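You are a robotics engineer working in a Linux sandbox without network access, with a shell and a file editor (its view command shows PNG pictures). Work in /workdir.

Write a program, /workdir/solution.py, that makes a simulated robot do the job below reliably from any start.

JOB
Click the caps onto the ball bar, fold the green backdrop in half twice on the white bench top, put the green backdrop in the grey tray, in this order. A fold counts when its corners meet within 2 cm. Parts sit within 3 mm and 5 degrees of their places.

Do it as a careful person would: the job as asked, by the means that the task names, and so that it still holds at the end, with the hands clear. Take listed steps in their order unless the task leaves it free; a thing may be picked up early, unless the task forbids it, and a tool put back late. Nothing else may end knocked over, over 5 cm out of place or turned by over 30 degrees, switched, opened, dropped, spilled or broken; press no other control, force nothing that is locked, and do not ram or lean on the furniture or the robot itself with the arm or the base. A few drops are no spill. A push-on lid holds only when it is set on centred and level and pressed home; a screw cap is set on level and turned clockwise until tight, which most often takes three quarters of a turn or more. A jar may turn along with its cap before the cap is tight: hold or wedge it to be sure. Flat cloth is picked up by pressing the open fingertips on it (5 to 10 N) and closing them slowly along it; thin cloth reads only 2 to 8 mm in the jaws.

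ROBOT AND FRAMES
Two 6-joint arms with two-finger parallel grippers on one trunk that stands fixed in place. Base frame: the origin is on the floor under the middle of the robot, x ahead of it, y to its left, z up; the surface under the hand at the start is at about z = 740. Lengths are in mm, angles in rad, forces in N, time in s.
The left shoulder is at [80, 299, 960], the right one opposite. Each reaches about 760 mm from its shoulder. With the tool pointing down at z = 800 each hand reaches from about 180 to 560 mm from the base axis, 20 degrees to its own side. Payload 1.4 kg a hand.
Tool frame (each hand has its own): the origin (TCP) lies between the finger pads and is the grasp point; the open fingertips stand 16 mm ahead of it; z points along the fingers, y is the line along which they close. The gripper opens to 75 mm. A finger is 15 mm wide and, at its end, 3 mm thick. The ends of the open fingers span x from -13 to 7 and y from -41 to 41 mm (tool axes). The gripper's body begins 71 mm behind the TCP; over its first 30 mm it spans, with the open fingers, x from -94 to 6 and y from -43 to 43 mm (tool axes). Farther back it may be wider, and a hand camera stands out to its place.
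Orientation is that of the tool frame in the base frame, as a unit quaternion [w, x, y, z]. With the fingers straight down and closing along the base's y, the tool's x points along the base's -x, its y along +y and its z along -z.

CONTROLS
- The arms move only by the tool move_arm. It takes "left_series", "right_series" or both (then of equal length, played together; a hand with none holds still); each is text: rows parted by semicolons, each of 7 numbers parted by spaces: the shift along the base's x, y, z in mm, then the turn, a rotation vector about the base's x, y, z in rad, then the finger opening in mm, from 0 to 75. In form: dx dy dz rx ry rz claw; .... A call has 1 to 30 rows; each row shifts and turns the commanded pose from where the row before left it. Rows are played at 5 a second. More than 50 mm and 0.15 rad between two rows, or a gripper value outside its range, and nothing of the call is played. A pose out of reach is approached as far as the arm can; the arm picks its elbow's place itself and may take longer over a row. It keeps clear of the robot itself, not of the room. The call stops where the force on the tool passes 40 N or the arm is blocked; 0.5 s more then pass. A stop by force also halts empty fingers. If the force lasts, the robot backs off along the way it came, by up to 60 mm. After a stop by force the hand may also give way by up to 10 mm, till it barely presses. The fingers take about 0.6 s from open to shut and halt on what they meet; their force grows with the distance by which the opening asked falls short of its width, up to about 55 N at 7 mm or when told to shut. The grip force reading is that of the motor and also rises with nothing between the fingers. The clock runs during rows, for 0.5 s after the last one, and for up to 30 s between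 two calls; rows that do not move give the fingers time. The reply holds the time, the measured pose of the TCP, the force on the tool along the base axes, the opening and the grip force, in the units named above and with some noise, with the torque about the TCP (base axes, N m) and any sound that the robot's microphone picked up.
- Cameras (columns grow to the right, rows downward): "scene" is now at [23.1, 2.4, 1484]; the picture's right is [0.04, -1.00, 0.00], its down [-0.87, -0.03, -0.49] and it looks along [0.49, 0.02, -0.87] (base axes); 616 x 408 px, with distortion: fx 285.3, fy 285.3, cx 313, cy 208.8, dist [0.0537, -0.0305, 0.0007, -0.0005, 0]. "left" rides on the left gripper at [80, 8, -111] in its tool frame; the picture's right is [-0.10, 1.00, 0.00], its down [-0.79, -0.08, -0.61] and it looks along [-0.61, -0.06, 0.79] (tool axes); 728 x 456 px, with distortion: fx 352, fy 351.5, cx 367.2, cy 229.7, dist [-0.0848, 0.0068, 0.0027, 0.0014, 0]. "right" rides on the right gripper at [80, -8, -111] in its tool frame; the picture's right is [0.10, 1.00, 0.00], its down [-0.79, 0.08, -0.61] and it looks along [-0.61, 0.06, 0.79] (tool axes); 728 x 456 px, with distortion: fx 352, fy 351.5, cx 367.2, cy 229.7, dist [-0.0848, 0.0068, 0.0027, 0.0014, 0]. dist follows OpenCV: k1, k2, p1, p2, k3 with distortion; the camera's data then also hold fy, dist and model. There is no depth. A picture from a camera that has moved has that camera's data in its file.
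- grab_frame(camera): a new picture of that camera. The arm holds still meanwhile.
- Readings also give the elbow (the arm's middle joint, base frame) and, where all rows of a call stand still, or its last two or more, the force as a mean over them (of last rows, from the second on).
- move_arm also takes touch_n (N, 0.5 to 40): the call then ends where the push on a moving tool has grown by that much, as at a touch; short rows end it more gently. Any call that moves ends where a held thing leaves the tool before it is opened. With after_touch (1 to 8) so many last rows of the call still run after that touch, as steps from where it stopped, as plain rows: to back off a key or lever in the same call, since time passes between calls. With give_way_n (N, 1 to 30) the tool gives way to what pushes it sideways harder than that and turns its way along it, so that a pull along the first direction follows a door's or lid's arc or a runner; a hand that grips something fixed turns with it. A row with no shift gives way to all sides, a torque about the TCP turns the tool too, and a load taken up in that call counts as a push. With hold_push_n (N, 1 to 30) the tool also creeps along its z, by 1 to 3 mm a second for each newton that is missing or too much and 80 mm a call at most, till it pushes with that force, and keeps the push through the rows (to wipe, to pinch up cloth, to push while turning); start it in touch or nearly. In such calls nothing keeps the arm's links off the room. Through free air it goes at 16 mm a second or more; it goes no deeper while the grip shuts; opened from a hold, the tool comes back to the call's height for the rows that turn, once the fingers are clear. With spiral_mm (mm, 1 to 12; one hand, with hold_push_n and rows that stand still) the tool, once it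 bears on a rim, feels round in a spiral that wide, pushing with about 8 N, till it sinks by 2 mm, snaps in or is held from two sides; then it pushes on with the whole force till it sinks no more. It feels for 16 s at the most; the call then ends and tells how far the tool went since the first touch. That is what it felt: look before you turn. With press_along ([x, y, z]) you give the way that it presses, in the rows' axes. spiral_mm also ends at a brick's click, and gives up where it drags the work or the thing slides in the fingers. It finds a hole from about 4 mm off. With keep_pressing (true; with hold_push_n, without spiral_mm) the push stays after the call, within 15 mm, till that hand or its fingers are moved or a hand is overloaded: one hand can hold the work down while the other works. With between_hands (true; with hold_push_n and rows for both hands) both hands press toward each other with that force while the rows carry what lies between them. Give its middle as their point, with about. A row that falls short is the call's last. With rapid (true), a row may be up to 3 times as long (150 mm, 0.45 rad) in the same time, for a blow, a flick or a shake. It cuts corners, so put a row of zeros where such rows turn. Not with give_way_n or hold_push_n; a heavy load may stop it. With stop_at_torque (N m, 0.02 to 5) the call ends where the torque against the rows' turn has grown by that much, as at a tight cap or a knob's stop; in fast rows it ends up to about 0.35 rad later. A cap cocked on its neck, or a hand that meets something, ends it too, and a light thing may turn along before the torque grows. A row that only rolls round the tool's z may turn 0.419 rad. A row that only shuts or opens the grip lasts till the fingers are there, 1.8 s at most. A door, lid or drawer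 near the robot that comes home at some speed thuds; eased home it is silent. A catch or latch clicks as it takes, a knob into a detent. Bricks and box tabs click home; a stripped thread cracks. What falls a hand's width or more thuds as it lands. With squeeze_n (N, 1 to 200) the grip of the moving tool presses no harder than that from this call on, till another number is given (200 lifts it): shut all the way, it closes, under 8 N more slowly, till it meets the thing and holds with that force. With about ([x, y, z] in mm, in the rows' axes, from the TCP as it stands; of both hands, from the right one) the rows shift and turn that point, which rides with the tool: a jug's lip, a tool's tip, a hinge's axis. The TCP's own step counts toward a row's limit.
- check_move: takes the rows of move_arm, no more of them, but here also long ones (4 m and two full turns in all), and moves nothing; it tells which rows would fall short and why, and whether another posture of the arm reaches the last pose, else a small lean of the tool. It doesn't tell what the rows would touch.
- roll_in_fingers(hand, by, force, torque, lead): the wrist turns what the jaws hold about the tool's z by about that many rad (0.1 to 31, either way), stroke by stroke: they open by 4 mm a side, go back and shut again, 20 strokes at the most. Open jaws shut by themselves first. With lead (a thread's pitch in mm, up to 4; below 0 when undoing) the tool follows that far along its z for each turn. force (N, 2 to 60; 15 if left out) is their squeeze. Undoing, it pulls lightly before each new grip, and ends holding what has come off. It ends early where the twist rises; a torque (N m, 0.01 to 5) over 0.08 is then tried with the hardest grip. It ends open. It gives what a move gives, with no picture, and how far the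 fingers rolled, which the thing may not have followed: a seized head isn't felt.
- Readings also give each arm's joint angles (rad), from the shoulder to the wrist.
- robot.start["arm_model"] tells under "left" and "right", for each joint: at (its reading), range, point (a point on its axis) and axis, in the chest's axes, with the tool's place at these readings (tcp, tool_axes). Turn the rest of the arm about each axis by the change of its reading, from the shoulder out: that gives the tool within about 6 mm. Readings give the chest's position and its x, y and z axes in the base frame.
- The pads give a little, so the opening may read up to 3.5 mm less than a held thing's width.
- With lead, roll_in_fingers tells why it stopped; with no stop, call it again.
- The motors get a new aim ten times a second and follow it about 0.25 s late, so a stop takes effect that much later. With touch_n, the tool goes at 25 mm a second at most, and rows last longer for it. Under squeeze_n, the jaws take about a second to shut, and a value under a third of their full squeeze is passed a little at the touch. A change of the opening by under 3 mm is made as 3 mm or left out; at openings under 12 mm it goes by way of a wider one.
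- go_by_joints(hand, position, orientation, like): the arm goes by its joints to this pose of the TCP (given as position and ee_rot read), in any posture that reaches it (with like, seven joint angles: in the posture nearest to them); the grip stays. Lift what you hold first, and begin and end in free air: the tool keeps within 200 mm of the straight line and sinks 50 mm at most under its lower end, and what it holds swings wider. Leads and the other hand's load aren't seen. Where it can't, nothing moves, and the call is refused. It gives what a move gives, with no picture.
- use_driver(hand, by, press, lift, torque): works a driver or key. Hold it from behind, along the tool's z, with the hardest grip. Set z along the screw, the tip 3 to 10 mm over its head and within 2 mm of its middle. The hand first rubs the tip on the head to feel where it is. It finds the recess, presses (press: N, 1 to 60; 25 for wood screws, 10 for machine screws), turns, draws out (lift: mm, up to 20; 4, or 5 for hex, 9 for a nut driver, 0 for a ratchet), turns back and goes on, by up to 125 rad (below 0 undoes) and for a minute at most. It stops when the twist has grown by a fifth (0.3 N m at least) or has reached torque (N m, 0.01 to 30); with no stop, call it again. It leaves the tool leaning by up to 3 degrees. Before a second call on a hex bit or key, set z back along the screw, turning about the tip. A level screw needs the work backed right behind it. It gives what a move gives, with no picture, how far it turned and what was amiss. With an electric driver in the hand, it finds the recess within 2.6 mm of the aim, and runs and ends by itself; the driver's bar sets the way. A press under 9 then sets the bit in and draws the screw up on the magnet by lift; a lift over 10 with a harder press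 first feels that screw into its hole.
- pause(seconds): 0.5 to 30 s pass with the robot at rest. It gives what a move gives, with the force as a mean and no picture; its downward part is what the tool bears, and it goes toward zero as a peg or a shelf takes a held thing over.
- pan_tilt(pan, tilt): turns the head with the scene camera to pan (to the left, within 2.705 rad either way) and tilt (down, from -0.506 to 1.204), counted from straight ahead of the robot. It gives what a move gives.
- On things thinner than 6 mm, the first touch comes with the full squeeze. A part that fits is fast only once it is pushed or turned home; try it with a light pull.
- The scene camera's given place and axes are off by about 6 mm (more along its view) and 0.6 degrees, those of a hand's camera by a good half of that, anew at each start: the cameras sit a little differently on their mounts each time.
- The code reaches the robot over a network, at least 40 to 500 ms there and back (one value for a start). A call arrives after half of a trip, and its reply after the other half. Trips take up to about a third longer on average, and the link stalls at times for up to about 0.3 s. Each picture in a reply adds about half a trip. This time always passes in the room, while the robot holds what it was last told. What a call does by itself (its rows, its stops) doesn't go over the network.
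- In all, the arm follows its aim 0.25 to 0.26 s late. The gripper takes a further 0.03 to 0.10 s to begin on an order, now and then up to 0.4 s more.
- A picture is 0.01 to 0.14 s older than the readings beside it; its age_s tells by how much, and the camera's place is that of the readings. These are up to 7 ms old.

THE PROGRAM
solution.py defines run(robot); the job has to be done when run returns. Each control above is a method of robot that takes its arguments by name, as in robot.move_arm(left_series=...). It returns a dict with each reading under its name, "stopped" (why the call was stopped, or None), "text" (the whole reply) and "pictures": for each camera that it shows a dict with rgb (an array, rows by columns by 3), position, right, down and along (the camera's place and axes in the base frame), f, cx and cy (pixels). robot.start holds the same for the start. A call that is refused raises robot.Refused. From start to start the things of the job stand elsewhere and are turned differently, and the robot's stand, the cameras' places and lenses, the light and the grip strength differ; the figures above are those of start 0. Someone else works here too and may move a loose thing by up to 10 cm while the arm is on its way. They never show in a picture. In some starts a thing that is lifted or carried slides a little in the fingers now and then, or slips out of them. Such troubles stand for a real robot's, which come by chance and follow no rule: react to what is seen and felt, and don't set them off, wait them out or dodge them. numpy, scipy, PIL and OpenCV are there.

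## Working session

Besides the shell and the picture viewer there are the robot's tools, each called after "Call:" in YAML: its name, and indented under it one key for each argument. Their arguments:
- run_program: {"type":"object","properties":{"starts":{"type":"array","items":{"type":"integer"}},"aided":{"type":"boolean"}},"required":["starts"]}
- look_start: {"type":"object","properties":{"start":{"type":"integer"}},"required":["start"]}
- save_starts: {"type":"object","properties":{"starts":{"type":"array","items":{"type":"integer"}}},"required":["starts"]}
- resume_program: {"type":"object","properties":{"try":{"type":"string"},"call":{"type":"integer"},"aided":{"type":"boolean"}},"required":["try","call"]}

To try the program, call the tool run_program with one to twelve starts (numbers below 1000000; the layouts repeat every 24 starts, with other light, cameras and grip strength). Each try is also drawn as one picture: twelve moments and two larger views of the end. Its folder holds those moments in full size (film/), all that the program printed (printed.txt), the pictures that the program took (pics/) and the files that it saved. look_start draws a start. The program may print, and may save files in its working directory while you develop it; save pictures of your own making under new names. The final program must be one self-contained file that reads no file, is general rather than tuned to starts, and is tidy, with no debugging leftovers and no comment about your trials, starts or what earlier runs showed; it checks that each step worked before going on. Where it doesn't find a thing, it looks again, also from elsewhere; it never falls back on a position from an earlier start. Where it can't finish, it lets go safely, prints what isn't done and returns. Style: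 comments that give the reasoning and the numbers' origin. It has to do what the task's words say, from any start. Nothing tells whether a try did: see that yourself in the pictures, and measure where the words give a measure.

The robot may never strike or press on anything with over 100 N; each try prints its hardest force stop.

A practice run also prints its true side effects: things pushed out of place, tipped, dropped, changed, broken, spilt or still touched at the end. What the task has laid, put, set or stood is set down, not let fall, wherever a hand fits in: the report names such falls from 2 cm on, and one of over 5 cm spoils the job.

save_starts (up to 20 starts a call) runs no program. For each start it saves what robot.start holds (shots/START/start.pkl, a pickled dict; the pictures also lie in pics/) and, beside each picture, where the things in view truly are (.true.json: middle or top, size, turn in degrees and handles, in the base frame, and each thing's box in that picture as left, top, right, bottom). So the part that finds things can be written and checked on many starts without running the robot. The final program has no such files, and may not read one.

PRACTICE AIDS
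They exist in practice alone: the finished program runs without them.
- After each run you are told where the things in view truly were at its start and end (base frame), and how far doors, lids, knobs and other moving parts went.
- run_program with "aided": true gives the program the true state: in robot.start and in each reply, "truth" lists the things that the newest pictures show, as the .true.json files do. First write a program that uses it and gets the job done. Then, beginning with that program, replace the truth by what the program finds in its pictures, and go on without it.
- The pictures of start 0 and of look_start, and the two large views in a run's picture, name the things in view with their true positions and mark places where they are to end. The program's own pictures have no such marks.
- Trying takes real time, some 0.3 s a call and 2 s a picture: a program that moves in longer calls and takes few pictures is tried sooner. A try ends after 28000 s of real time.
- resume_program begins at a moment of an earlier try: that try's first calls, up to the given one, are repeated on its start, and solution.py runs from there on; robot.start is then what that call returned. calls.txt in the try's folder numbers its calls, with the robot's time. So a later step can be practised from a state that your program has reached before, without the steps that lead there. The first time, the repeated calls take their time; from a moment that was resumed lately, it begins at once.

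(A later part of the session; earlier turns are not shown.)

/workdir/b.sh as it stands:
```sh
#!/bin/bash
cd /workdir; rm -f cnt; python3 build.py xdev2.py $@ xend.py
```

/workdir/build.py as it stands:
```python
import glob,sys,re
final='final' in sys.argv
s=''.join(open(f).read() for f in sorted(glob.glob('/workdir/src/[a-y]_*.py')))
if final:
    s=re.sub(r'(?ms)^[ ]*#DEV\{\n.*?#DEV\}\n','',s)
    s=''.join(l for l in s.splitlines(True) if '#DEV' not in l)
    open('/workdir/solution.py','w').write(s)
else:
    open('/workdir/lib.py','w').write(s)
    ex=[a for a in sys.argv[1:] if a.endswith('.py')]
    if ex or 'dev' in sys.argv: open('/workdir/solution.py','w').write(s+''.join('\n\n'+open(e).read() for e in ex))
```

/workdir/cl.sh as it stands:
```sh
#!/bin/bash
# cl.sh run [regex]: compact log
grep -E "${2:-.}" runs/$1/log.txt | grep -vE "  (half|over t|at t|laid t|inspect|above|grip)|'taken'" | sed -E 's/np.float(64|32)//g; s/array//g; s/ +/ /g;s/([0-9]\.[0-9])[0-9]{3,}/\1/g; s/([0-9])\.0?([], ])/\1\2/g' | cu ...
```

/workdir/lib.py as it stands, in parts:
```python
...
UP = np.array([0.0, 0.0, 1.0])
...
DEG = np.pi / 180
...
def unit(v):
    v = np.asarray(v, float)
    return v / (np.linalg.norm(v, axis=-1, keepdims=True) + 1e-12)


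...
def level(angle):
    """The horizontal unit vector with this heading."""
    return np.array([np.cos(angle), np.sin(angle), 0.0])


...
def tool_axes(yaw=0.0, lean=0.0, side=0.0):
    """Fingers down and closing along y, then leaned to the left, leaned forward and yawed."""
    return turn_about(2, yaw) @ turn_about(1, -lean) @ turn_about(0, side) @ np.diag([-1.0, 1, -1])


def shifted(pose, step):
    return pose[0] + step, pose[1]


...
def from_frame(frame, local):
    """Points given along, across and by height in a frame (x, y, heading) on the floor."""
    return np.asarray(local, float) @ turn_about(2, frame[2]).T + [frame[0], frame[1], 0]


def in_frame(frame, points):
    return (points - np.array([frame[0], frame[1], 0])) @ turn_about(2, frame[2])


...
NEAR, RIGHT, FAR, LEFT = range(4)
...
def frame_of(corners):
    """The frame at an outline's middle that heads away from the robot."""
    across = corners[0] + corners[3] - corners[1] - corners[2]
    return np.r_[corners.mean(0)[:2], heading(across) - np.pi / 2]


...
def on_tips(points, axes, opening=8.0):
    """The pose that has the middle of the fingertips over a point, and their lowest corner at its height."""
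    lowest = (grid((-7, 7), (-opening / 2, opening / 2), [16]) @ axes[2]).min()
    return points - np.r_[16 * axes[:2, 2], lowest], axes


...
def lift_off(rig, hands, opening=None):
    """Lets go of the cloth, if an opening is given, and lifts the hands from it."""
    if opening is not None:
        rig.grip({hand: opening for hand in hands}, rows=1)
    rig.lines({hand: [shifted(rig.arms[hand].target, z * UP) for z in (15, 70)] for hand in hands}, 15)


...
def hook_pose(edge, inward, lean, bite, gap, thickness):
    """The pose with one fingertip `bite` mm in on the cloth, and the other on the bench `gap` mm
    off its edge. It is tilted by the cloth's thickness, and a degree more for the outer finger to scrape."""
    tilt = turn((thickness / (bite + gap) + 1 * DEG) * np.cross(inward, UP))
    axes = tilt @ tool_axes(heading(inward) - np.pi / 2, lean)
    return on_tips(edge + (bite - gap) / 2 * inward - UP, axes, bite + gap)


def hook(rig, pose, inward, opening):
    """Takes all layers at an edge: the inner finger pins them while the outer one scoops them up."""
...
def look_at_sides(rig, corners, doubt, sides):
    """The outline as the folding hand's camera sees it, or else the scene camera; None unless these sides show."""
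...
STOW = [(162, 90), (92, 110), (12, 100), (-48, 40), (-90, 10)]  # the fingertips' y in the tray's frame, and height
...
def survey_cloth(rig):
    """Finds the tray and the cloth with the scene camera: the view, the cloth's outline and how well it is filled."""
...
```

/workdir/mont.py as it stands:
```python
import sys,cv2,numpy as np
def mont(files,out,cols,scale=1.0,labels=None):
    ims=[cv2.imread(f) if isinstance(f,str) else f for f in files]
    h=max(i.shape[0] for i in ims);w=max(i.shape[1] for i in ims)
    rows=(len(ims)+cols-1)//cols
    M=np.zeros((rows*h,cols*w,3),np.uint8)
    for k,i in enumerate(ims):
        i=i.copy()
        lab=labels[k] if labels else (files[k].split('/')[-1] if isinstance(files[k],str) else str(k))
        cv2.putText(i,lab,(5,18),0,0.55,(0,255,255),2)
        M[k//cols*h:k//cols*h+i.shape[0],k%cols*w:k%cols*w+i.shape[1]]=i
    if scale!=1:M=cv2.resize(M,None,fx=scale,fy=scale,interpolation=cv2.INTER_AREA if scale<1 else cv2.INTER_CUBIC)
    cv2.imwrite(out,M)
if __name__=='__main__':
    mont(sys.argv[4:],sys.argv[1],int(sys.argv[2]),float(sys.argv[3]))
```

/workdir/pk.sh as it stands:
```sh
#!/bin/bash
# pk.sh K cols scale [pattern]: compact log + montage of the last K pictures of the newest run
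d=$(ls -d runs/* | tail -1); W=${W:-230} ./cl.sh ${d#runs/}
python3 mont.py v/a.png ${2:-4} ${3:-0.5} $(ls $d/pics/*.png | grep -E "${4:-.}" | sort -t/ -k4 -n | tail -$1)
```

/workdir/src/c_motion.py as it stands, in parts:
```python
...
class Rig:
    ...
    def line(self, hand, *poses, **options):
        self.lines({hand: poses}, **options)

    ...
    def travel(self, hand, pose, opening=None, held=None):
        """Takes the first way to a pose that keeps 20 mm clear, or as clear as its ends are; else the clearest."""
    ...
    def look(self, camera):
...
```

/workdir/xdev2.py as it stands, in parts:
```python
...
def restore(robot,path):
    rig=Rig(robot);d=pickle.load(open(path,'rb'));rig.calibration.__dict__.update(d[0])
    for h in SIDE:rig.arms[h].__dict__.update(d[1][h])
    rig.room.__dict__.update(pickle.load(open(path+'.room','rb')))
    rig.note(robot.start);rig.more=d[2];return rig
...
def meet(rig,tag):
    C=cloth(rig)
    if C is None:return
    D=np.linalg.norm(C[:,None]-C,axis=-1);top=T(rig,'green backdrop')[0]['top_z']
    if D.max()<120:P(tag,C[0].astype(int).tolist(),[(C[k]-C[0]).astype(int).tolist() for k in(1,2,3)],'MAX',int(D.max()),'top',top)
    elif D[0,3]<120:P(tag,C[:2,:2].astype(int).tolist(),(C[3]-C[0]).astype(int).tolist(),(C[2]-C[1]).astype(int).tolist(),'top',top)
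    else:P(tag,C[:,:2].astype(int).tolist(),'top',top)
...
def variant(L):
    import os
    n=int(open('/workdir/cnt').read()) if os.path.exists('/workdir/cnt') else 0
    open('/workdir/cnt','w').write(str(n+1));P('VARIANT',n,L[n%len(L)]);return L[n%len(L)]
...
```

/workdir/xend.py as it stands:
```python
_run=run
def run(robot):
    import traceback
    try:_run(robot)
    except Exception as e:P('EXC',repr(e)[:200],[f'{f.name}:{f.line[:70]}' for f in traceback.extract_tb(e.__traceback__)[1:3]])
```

```bash
cd /workdir && ./pk.sh 9 3 0.66
```

```text
VARIANT 0 (77, 34, 5)
 tray scene [ 409.3 -340 0.4] (np.int64(99), np.int64(104), 104)
 sides right {1, 2, 3} [ 0.2 -1.9 0.2 -2.8 0.5 2.1 2 1.2] ['', '', '', [-1, 4]]
 press right [-2.5 0.7 0.8] [-0.5 0.3 0.2] 14.3
3.1 [539, 94, 741] [[0, -22, 10], [-6, -4, 7], [1, -4, 2]] MAX 24 top 784.0
(227, 80) [546, 24, 741] [[-4, -22, 8], [-7, -3, 6], [0, -3, 2]] MAX 23 top 850.0
(162, 90) [531, -55, 741] [[-5, -22, 7], [-7, -4, 6], [0, -4, 2]] MAX 23 top 859.0
(92, 110) [514, -142, 741] [[-6, -20, 5], [-8, -3, 4], [-1, -4, 2]] MAX 21 top 880.0
(12, 100) [502, -191, 741] [[-2, -22, 37], [-3, -4, 24], [0, 2, 12]] MAX 43 top 872.0
(-48, 40) [500, -223, 745] [[-1, -33, 10], [-3, -14, 7], [1, -5, 3]] MAX 34 top 812.0
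(-90, 10) [493, -249, 745] [[0, -35, 10], [-2, -16, 8], [0, -6, 3]] MAX 36 top 784.0
end [493, -247, 745] [[1, -34, 11], [-2, -15, 6], [0, -5, 3]] MAX 35 top 769.0
```

View /workdir/v/a.png

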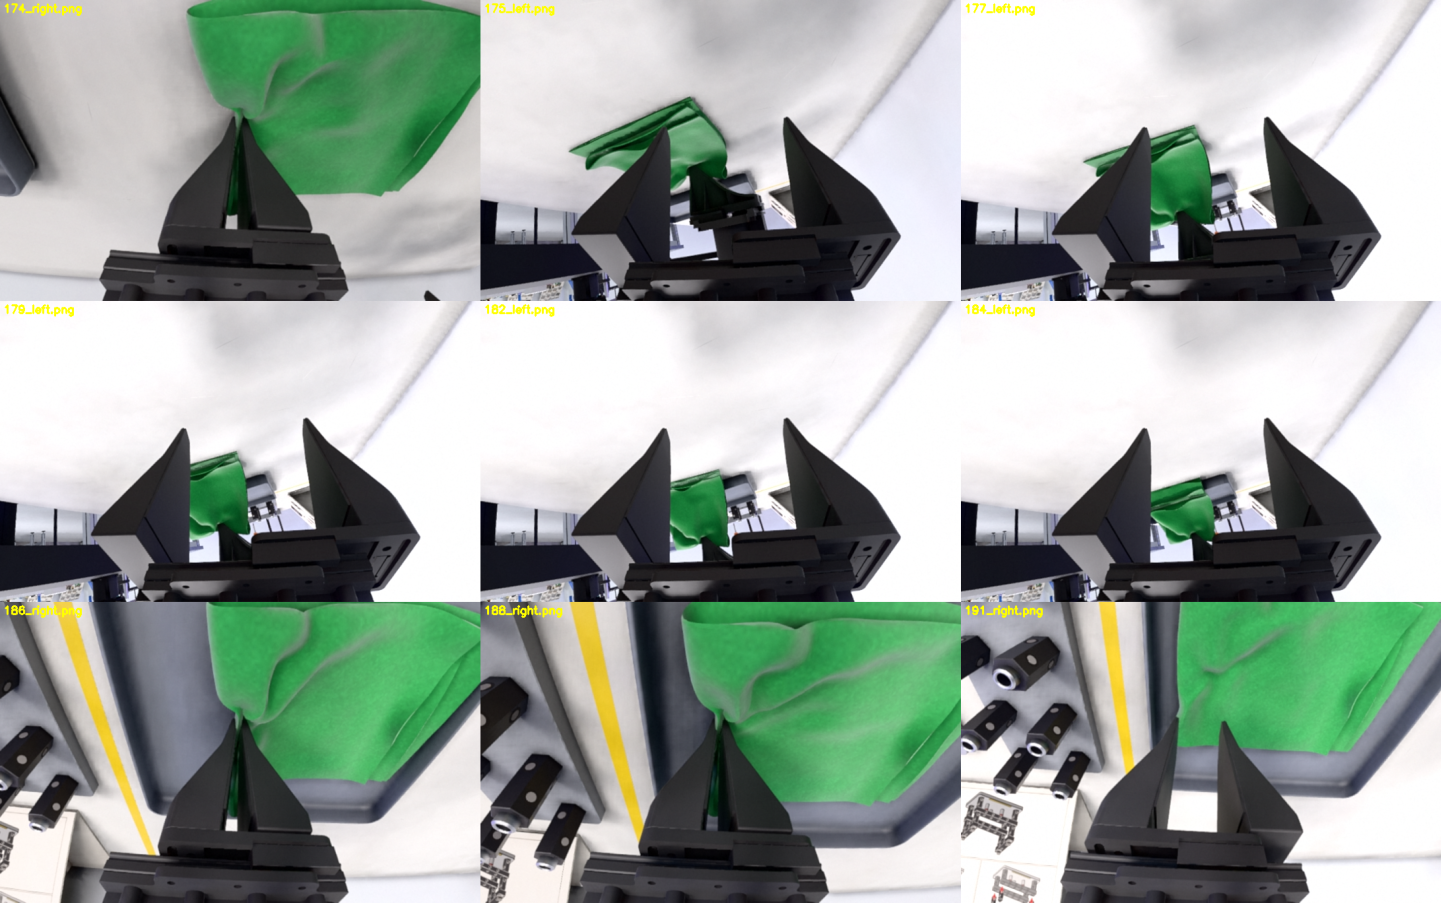

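```bash
cd /workdir && cat > x71.py <<'E'
def run(robot):
    inset,bite,lean=variant([(77,52,-10),(77,62,0),(55,45,-10)])
    rig=restore(robot,'/workdir/runs/129_start0/state2.pkl');room=rig.room;h='right'
    view,corners,fill=survey_cloth(rig);opening=bite+10
    def hp(c):return hook_pose(c[2]+inset*unit(c[1]-c[2]),level(frame_of(c)[2]+np.pi/2),lean*DEG,bite,10,3.5)
    rig.travel(h,shifted(hp(corners),80*UP),opening);corners=look_at_sides(rig,corners,20,{RIGHT});yaw=frame_of(corners)[2]
    pose=hook(rig,hp(corners),level(yaw+np.pi/2),opening);rig.line(h,shifted(pose,12*UP));rig.look(h);meet(rig,rig.arms[h].width)
    x,y,_=in_frame(room.tray,pose[0]);lane=77-inset+15
    for k,(along,z) in enumerate([(y-40,80)]+STOW):
        rig.line(h,on_tips(from_frame(room.tray,[lane+(x-lane)*np.clip((along-92)/(y-92),0,1),along+(k==5)*(bite-34)/2,741+z]),tool_axes(room.tray[2],5*DEG)),step=15)
        if k==3:rig.look(h)
        if k>=2:meet(rig,(int(along),z))
    lift_off(rig,[h],26);rig.look(h);meet(rig,'end')
E
./b.sh x71.py
cat > l3.sh <<'E'
#!/bin/bash
# l3.sh NRUNS K [regex] [cols scale]: logs and last K right-hand pictures of the last NRUNS runs
R=$(ls -d runs/* | tail -$1)
for d in $R; do echo "== ${d#runs/}"; W=${W:-170} ./cl.sh ${d#runs/} "${3:-.}"; done
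[ $2 -gt 0 ] && python3 mont.py v/a.png ${4:-$2} ${5:-0.6} $(for d in $R; do ls $d/pics/*${CAM:-right}.png | sort -t/ -k4 -n | tail -$2; done)
E
chmod +x l3.sh
```

```text
(no output)
```

Call:
resume_program:
  try: "129_start0"
  call: 129
  aided: true

```text
start 0: the program ran to its end; ended at 232 s after 20 calls; force stops 0; side effects: none; picture: runs/132_start0/film.png
truly, at the start (base frame, mm): sphere cap middle [653.0, 451.0, 759.0], turned -31.0 degrees; sphere cap middle [361.0, 394.0, 759.0], turned 169.0 degrees; sphere cap middle [281.0, 362.0, 759.0], turned -144.0 degrees; sphere cap middle [476.0, 379.0, 759.0], turned 149.0 degrees; green backdrop middle [440.0, 44.0, 741.0], its own corners [[278.0, 225.0, 741.0], [296.0, -154.0, 741.0], [604.0, -137.0, 741.0], [582.0, 241.0, 742.0]], 98% lying open; white bench top top [498.0, -295.0, 740.0], turned -90.0 degrees; tray top [412.0, -342.0, 744.0], turned -90.0 degrees; ball bar middle [383.0, 290.0, 771.0], turned -90.0 degrees; grey tray middle [412.0, -342.0, 752.0], turned -90.0 degrees
truly, at the end (base frame, mm): sphere cap middle [653.0, 451.0, 759.0], turned -31.0 degrees; sphere cap middle [361.0, 394.0, 759.0], turned 169.0 degrees; sphere cap middle [281.0, 362.0, 759.0], turned -144.0 degrees; sphere cap middle [476.0, 379.0, 759.0], turned 149.0 degrees; green backdrop middle [474.0, -5.0, 744.0], its own corners [[537.0, 100.0, 741.0], [536.0, 78.0, 751.0], [531.0, 96.0, 748.0], [538.0, 96.0, 743.0]], 26% lying open; white bench top top [498.0, -295.0, 740.0], turned -90.0 degrees; tray top [412.0, -342.0, 744.0], turned -90.0 degrees; ball bar middle [383.0, 290.0, 771.0], turned -90.0 degrees; grey tray middle [412.0, -342.0, 752.0], turned -90.0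 degrees
```

Call:
resume_program:
  try: "129_start0"
  call: 129
  aided: true

```text
start 0: the program ran to its end; ended at 262 s after 23 calls; force stops 0; side effects: none; picture: runs/133_start0/film.png
truly, at the start (base frame, mm): sphere cap middle [653.0, 451.0, 759.0], turned -31.0 degrees; sphere cap middle [361.0, 394.0, 759.0], turned 169.0 degrees; sphere cap middle [281.0, 362.0, 759.0], turned -144.0 degrees; sphere cap middle [476.0, 379.0, 759.0], turned 149.0 degrees; green backdrop middle [440.0, 44.0, 741.0], its own corners [[278.0, 225.0, 741.0], [296.0, -154.0, 741.0], [604.0, -137.0, 741.0], [582.0, 241.0, 742.0]], 98% lying open; white bench top top [498.0, -295.0, 740.0], turned -90.0 degrees; tray top [412.0, -342.0, 744.0], turned -90.0 degrees; ball bar middle [383.0, 290.0, 771.0], turned -90.0 degrees; grey tray middle [412.0, -342.0, 752.0], turned -90.0 degrees
truly, at the end (base frame, mm): sphere cap middle [653.0, 451.0, 759.0], turned -31.0 degrees; sphere cap middle [361.0, 394.0, 759.0], turned 169.0 degrees; sphere cap middle [281.0, 362.0, 759.0], turned -144.0 degrees; sphere cap middle [476.0, 379.0, 759.0], turned 149.0 degrees; green backdrop middle [428.0, -351.0, 749.0], its own corners [[500.0, -244.0, 745.0], [495.0, -284.0, 755.0], [489.0, -259.0, 750.0], [500.0, -251.0, 748.0]], 26% lying open; white bench top top [498.0, -295.0, 740.0], turned -90.0 degrees; tray top [412.0, -342.0, 744.0], turned -90.0 degrees; grey tray middle [412.0, -342.0, 752.0], turned -90.0 degrees; hexagon post middle [409.0, -546.0, 776.0], turned -90.0 degrees; hexagon post middle [467.0, -546.0, 776.0], turned -90.0 degrees; hexagon post middle [351.0, -546.0, 776.0], turned -90.0 degrees; hexagon post middle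 [525.0, -546.0, 776.0], turned -90.0 degrees; post holder middle [438.0, -575.0, 747.0], turned -90.0 degrees; hexagon post middle [409.0, -604.0, 776.0], turned -90.0 degrees; hexagon post middle [467.0, -604.0, 776.0], turned -90.0 degrees; hexagon post middle [525.0, -604.0, 776.0], turned -90.0 degrees
```

Call:
resume_program:
  try: "129_start0"
  call: 129
  aided: true

```text
start 0: the program ran to its end; ended at 240 s after 16 calls; force stops 0; side effects: none; picture: runs/134_start0/film.png
truly, at the start (base frame, mm): sphere cap middle [653.0, 451.0, 759.0], turned -31.0 degrees; sphere cap middle [361.0, 394.0, 759.0], turned 169.0 degrees; sphere cap middle [281.0, 362.0, 759.0], turned -144.0 degrees; sphere cap middle [476.0, 379.0, 759.0], turned 149.0 degrees; green backdrop middle [440.0, 44.0, 741.0], its own corners [[278.0, 225.0, 741.0], [296.0, -154.0, 741.0], [604.0, -137.0, 741.0], [582.0, 241.0, 742.0]], 98% lying open; white bench top top [498.0, -295.0, 740.0], turned -90.0 degrees; tray top [412.0, -342.0, 744.0], turned -90.0 degrees; ball bar middle [383.0, 290.0, 771.0], turned -90.0 degrees; grey tray middle [412.0, -342.0, 752.0], turned -90.0 degrees
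truly, at the end (base frame, mm): sphere cap middle [653.0, 451.0, 759.0], turned -31.0 degrees; sphere cap middle [361.0, 394.0, 759.0], turned 169.0 degrees; sphere cap middle [281.0, 362.0, 759.0], turned -144.0 degrees; sphere cap middle [476.0, 379.0, 759.0], turned 149.0 degrees; green backdrop middle [474.0, -5.0, 744.0], its own corners [[537.0, 100.0, 741.0], [536.0, 78.0, 751.0], [531.0, 96.0, 748.0], [538.0, 96.0, 743.0]], 26% lying open; white bench top top [498.0, -295.0, 740.0], turned -90.0 degrees; grey tray middle [412.0, -342.0, 752.0], turned -90.0 degrees; ball bar middle [383.0, 290.0, 771.0], turned -90.0 degrees; hexagon post middle [467.0, -546.0, 776.0], turned -90.0 degrees
```

```bash
cd /workdir && ./l3.sh 3 3 "VAR|MAX|EXC"
```

```text
== 132_start0
VARIANT 0 (77, 52, -10)
EXC Stopped('there is no clear way') ['run:rig.travel(h,shifted(hp(corners),80*UP),opening);corners=look_at_sides', 'travel:raise Stopped("there is no clear way")']
== 133_start0
VARIANT 1 (77, 62, 0)
8.5 [525, 111, 741] [[5, -29, 10], [-6, -5, 7], [1, -4, 2]] MAX 31 top 777.0
(92, 110) [508, -150, 741] [[-8, -34, 6], [-11, -9, 3], [1, -4, 2]] MAX 35 top 877.0
(12, 100) [505, -222, 745] [[-8, -39, 6], [-11, -13, 5], [1, -7, 3]] MAX 40 top 867.0
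(-48, 40) [503, -234, 745] [[-6, -40, 10], [-11, -14, 6], [1, -7, 3]] MAX 41 top 811.0
(-90, 10) [500, -244, 745] [[-6, -42, 10], [-11, -15, 6], [0, -7, 3]] MAX 43 top 785.0
end [500, -244, 745] [[-5, -40, 10], [-11, -15, 5], [0, -7, 3]] MAX 41 top 774.0
== 134_start0
VARIANT 2 (55, 45, -10)
EXC Stopped('a pose was out of reach') ['run:rig.travel(h,shifted(hp(corners),80*UP),opening);corners=look_at_sides', 'travel:return self.follow({hand: path}, opening)']ls: cannot access 'runs/132_start0/pics/*right.png': No such file or directory
ls: cannot access 'runs/134_start0/pics/*right.png': No such file or directory
```

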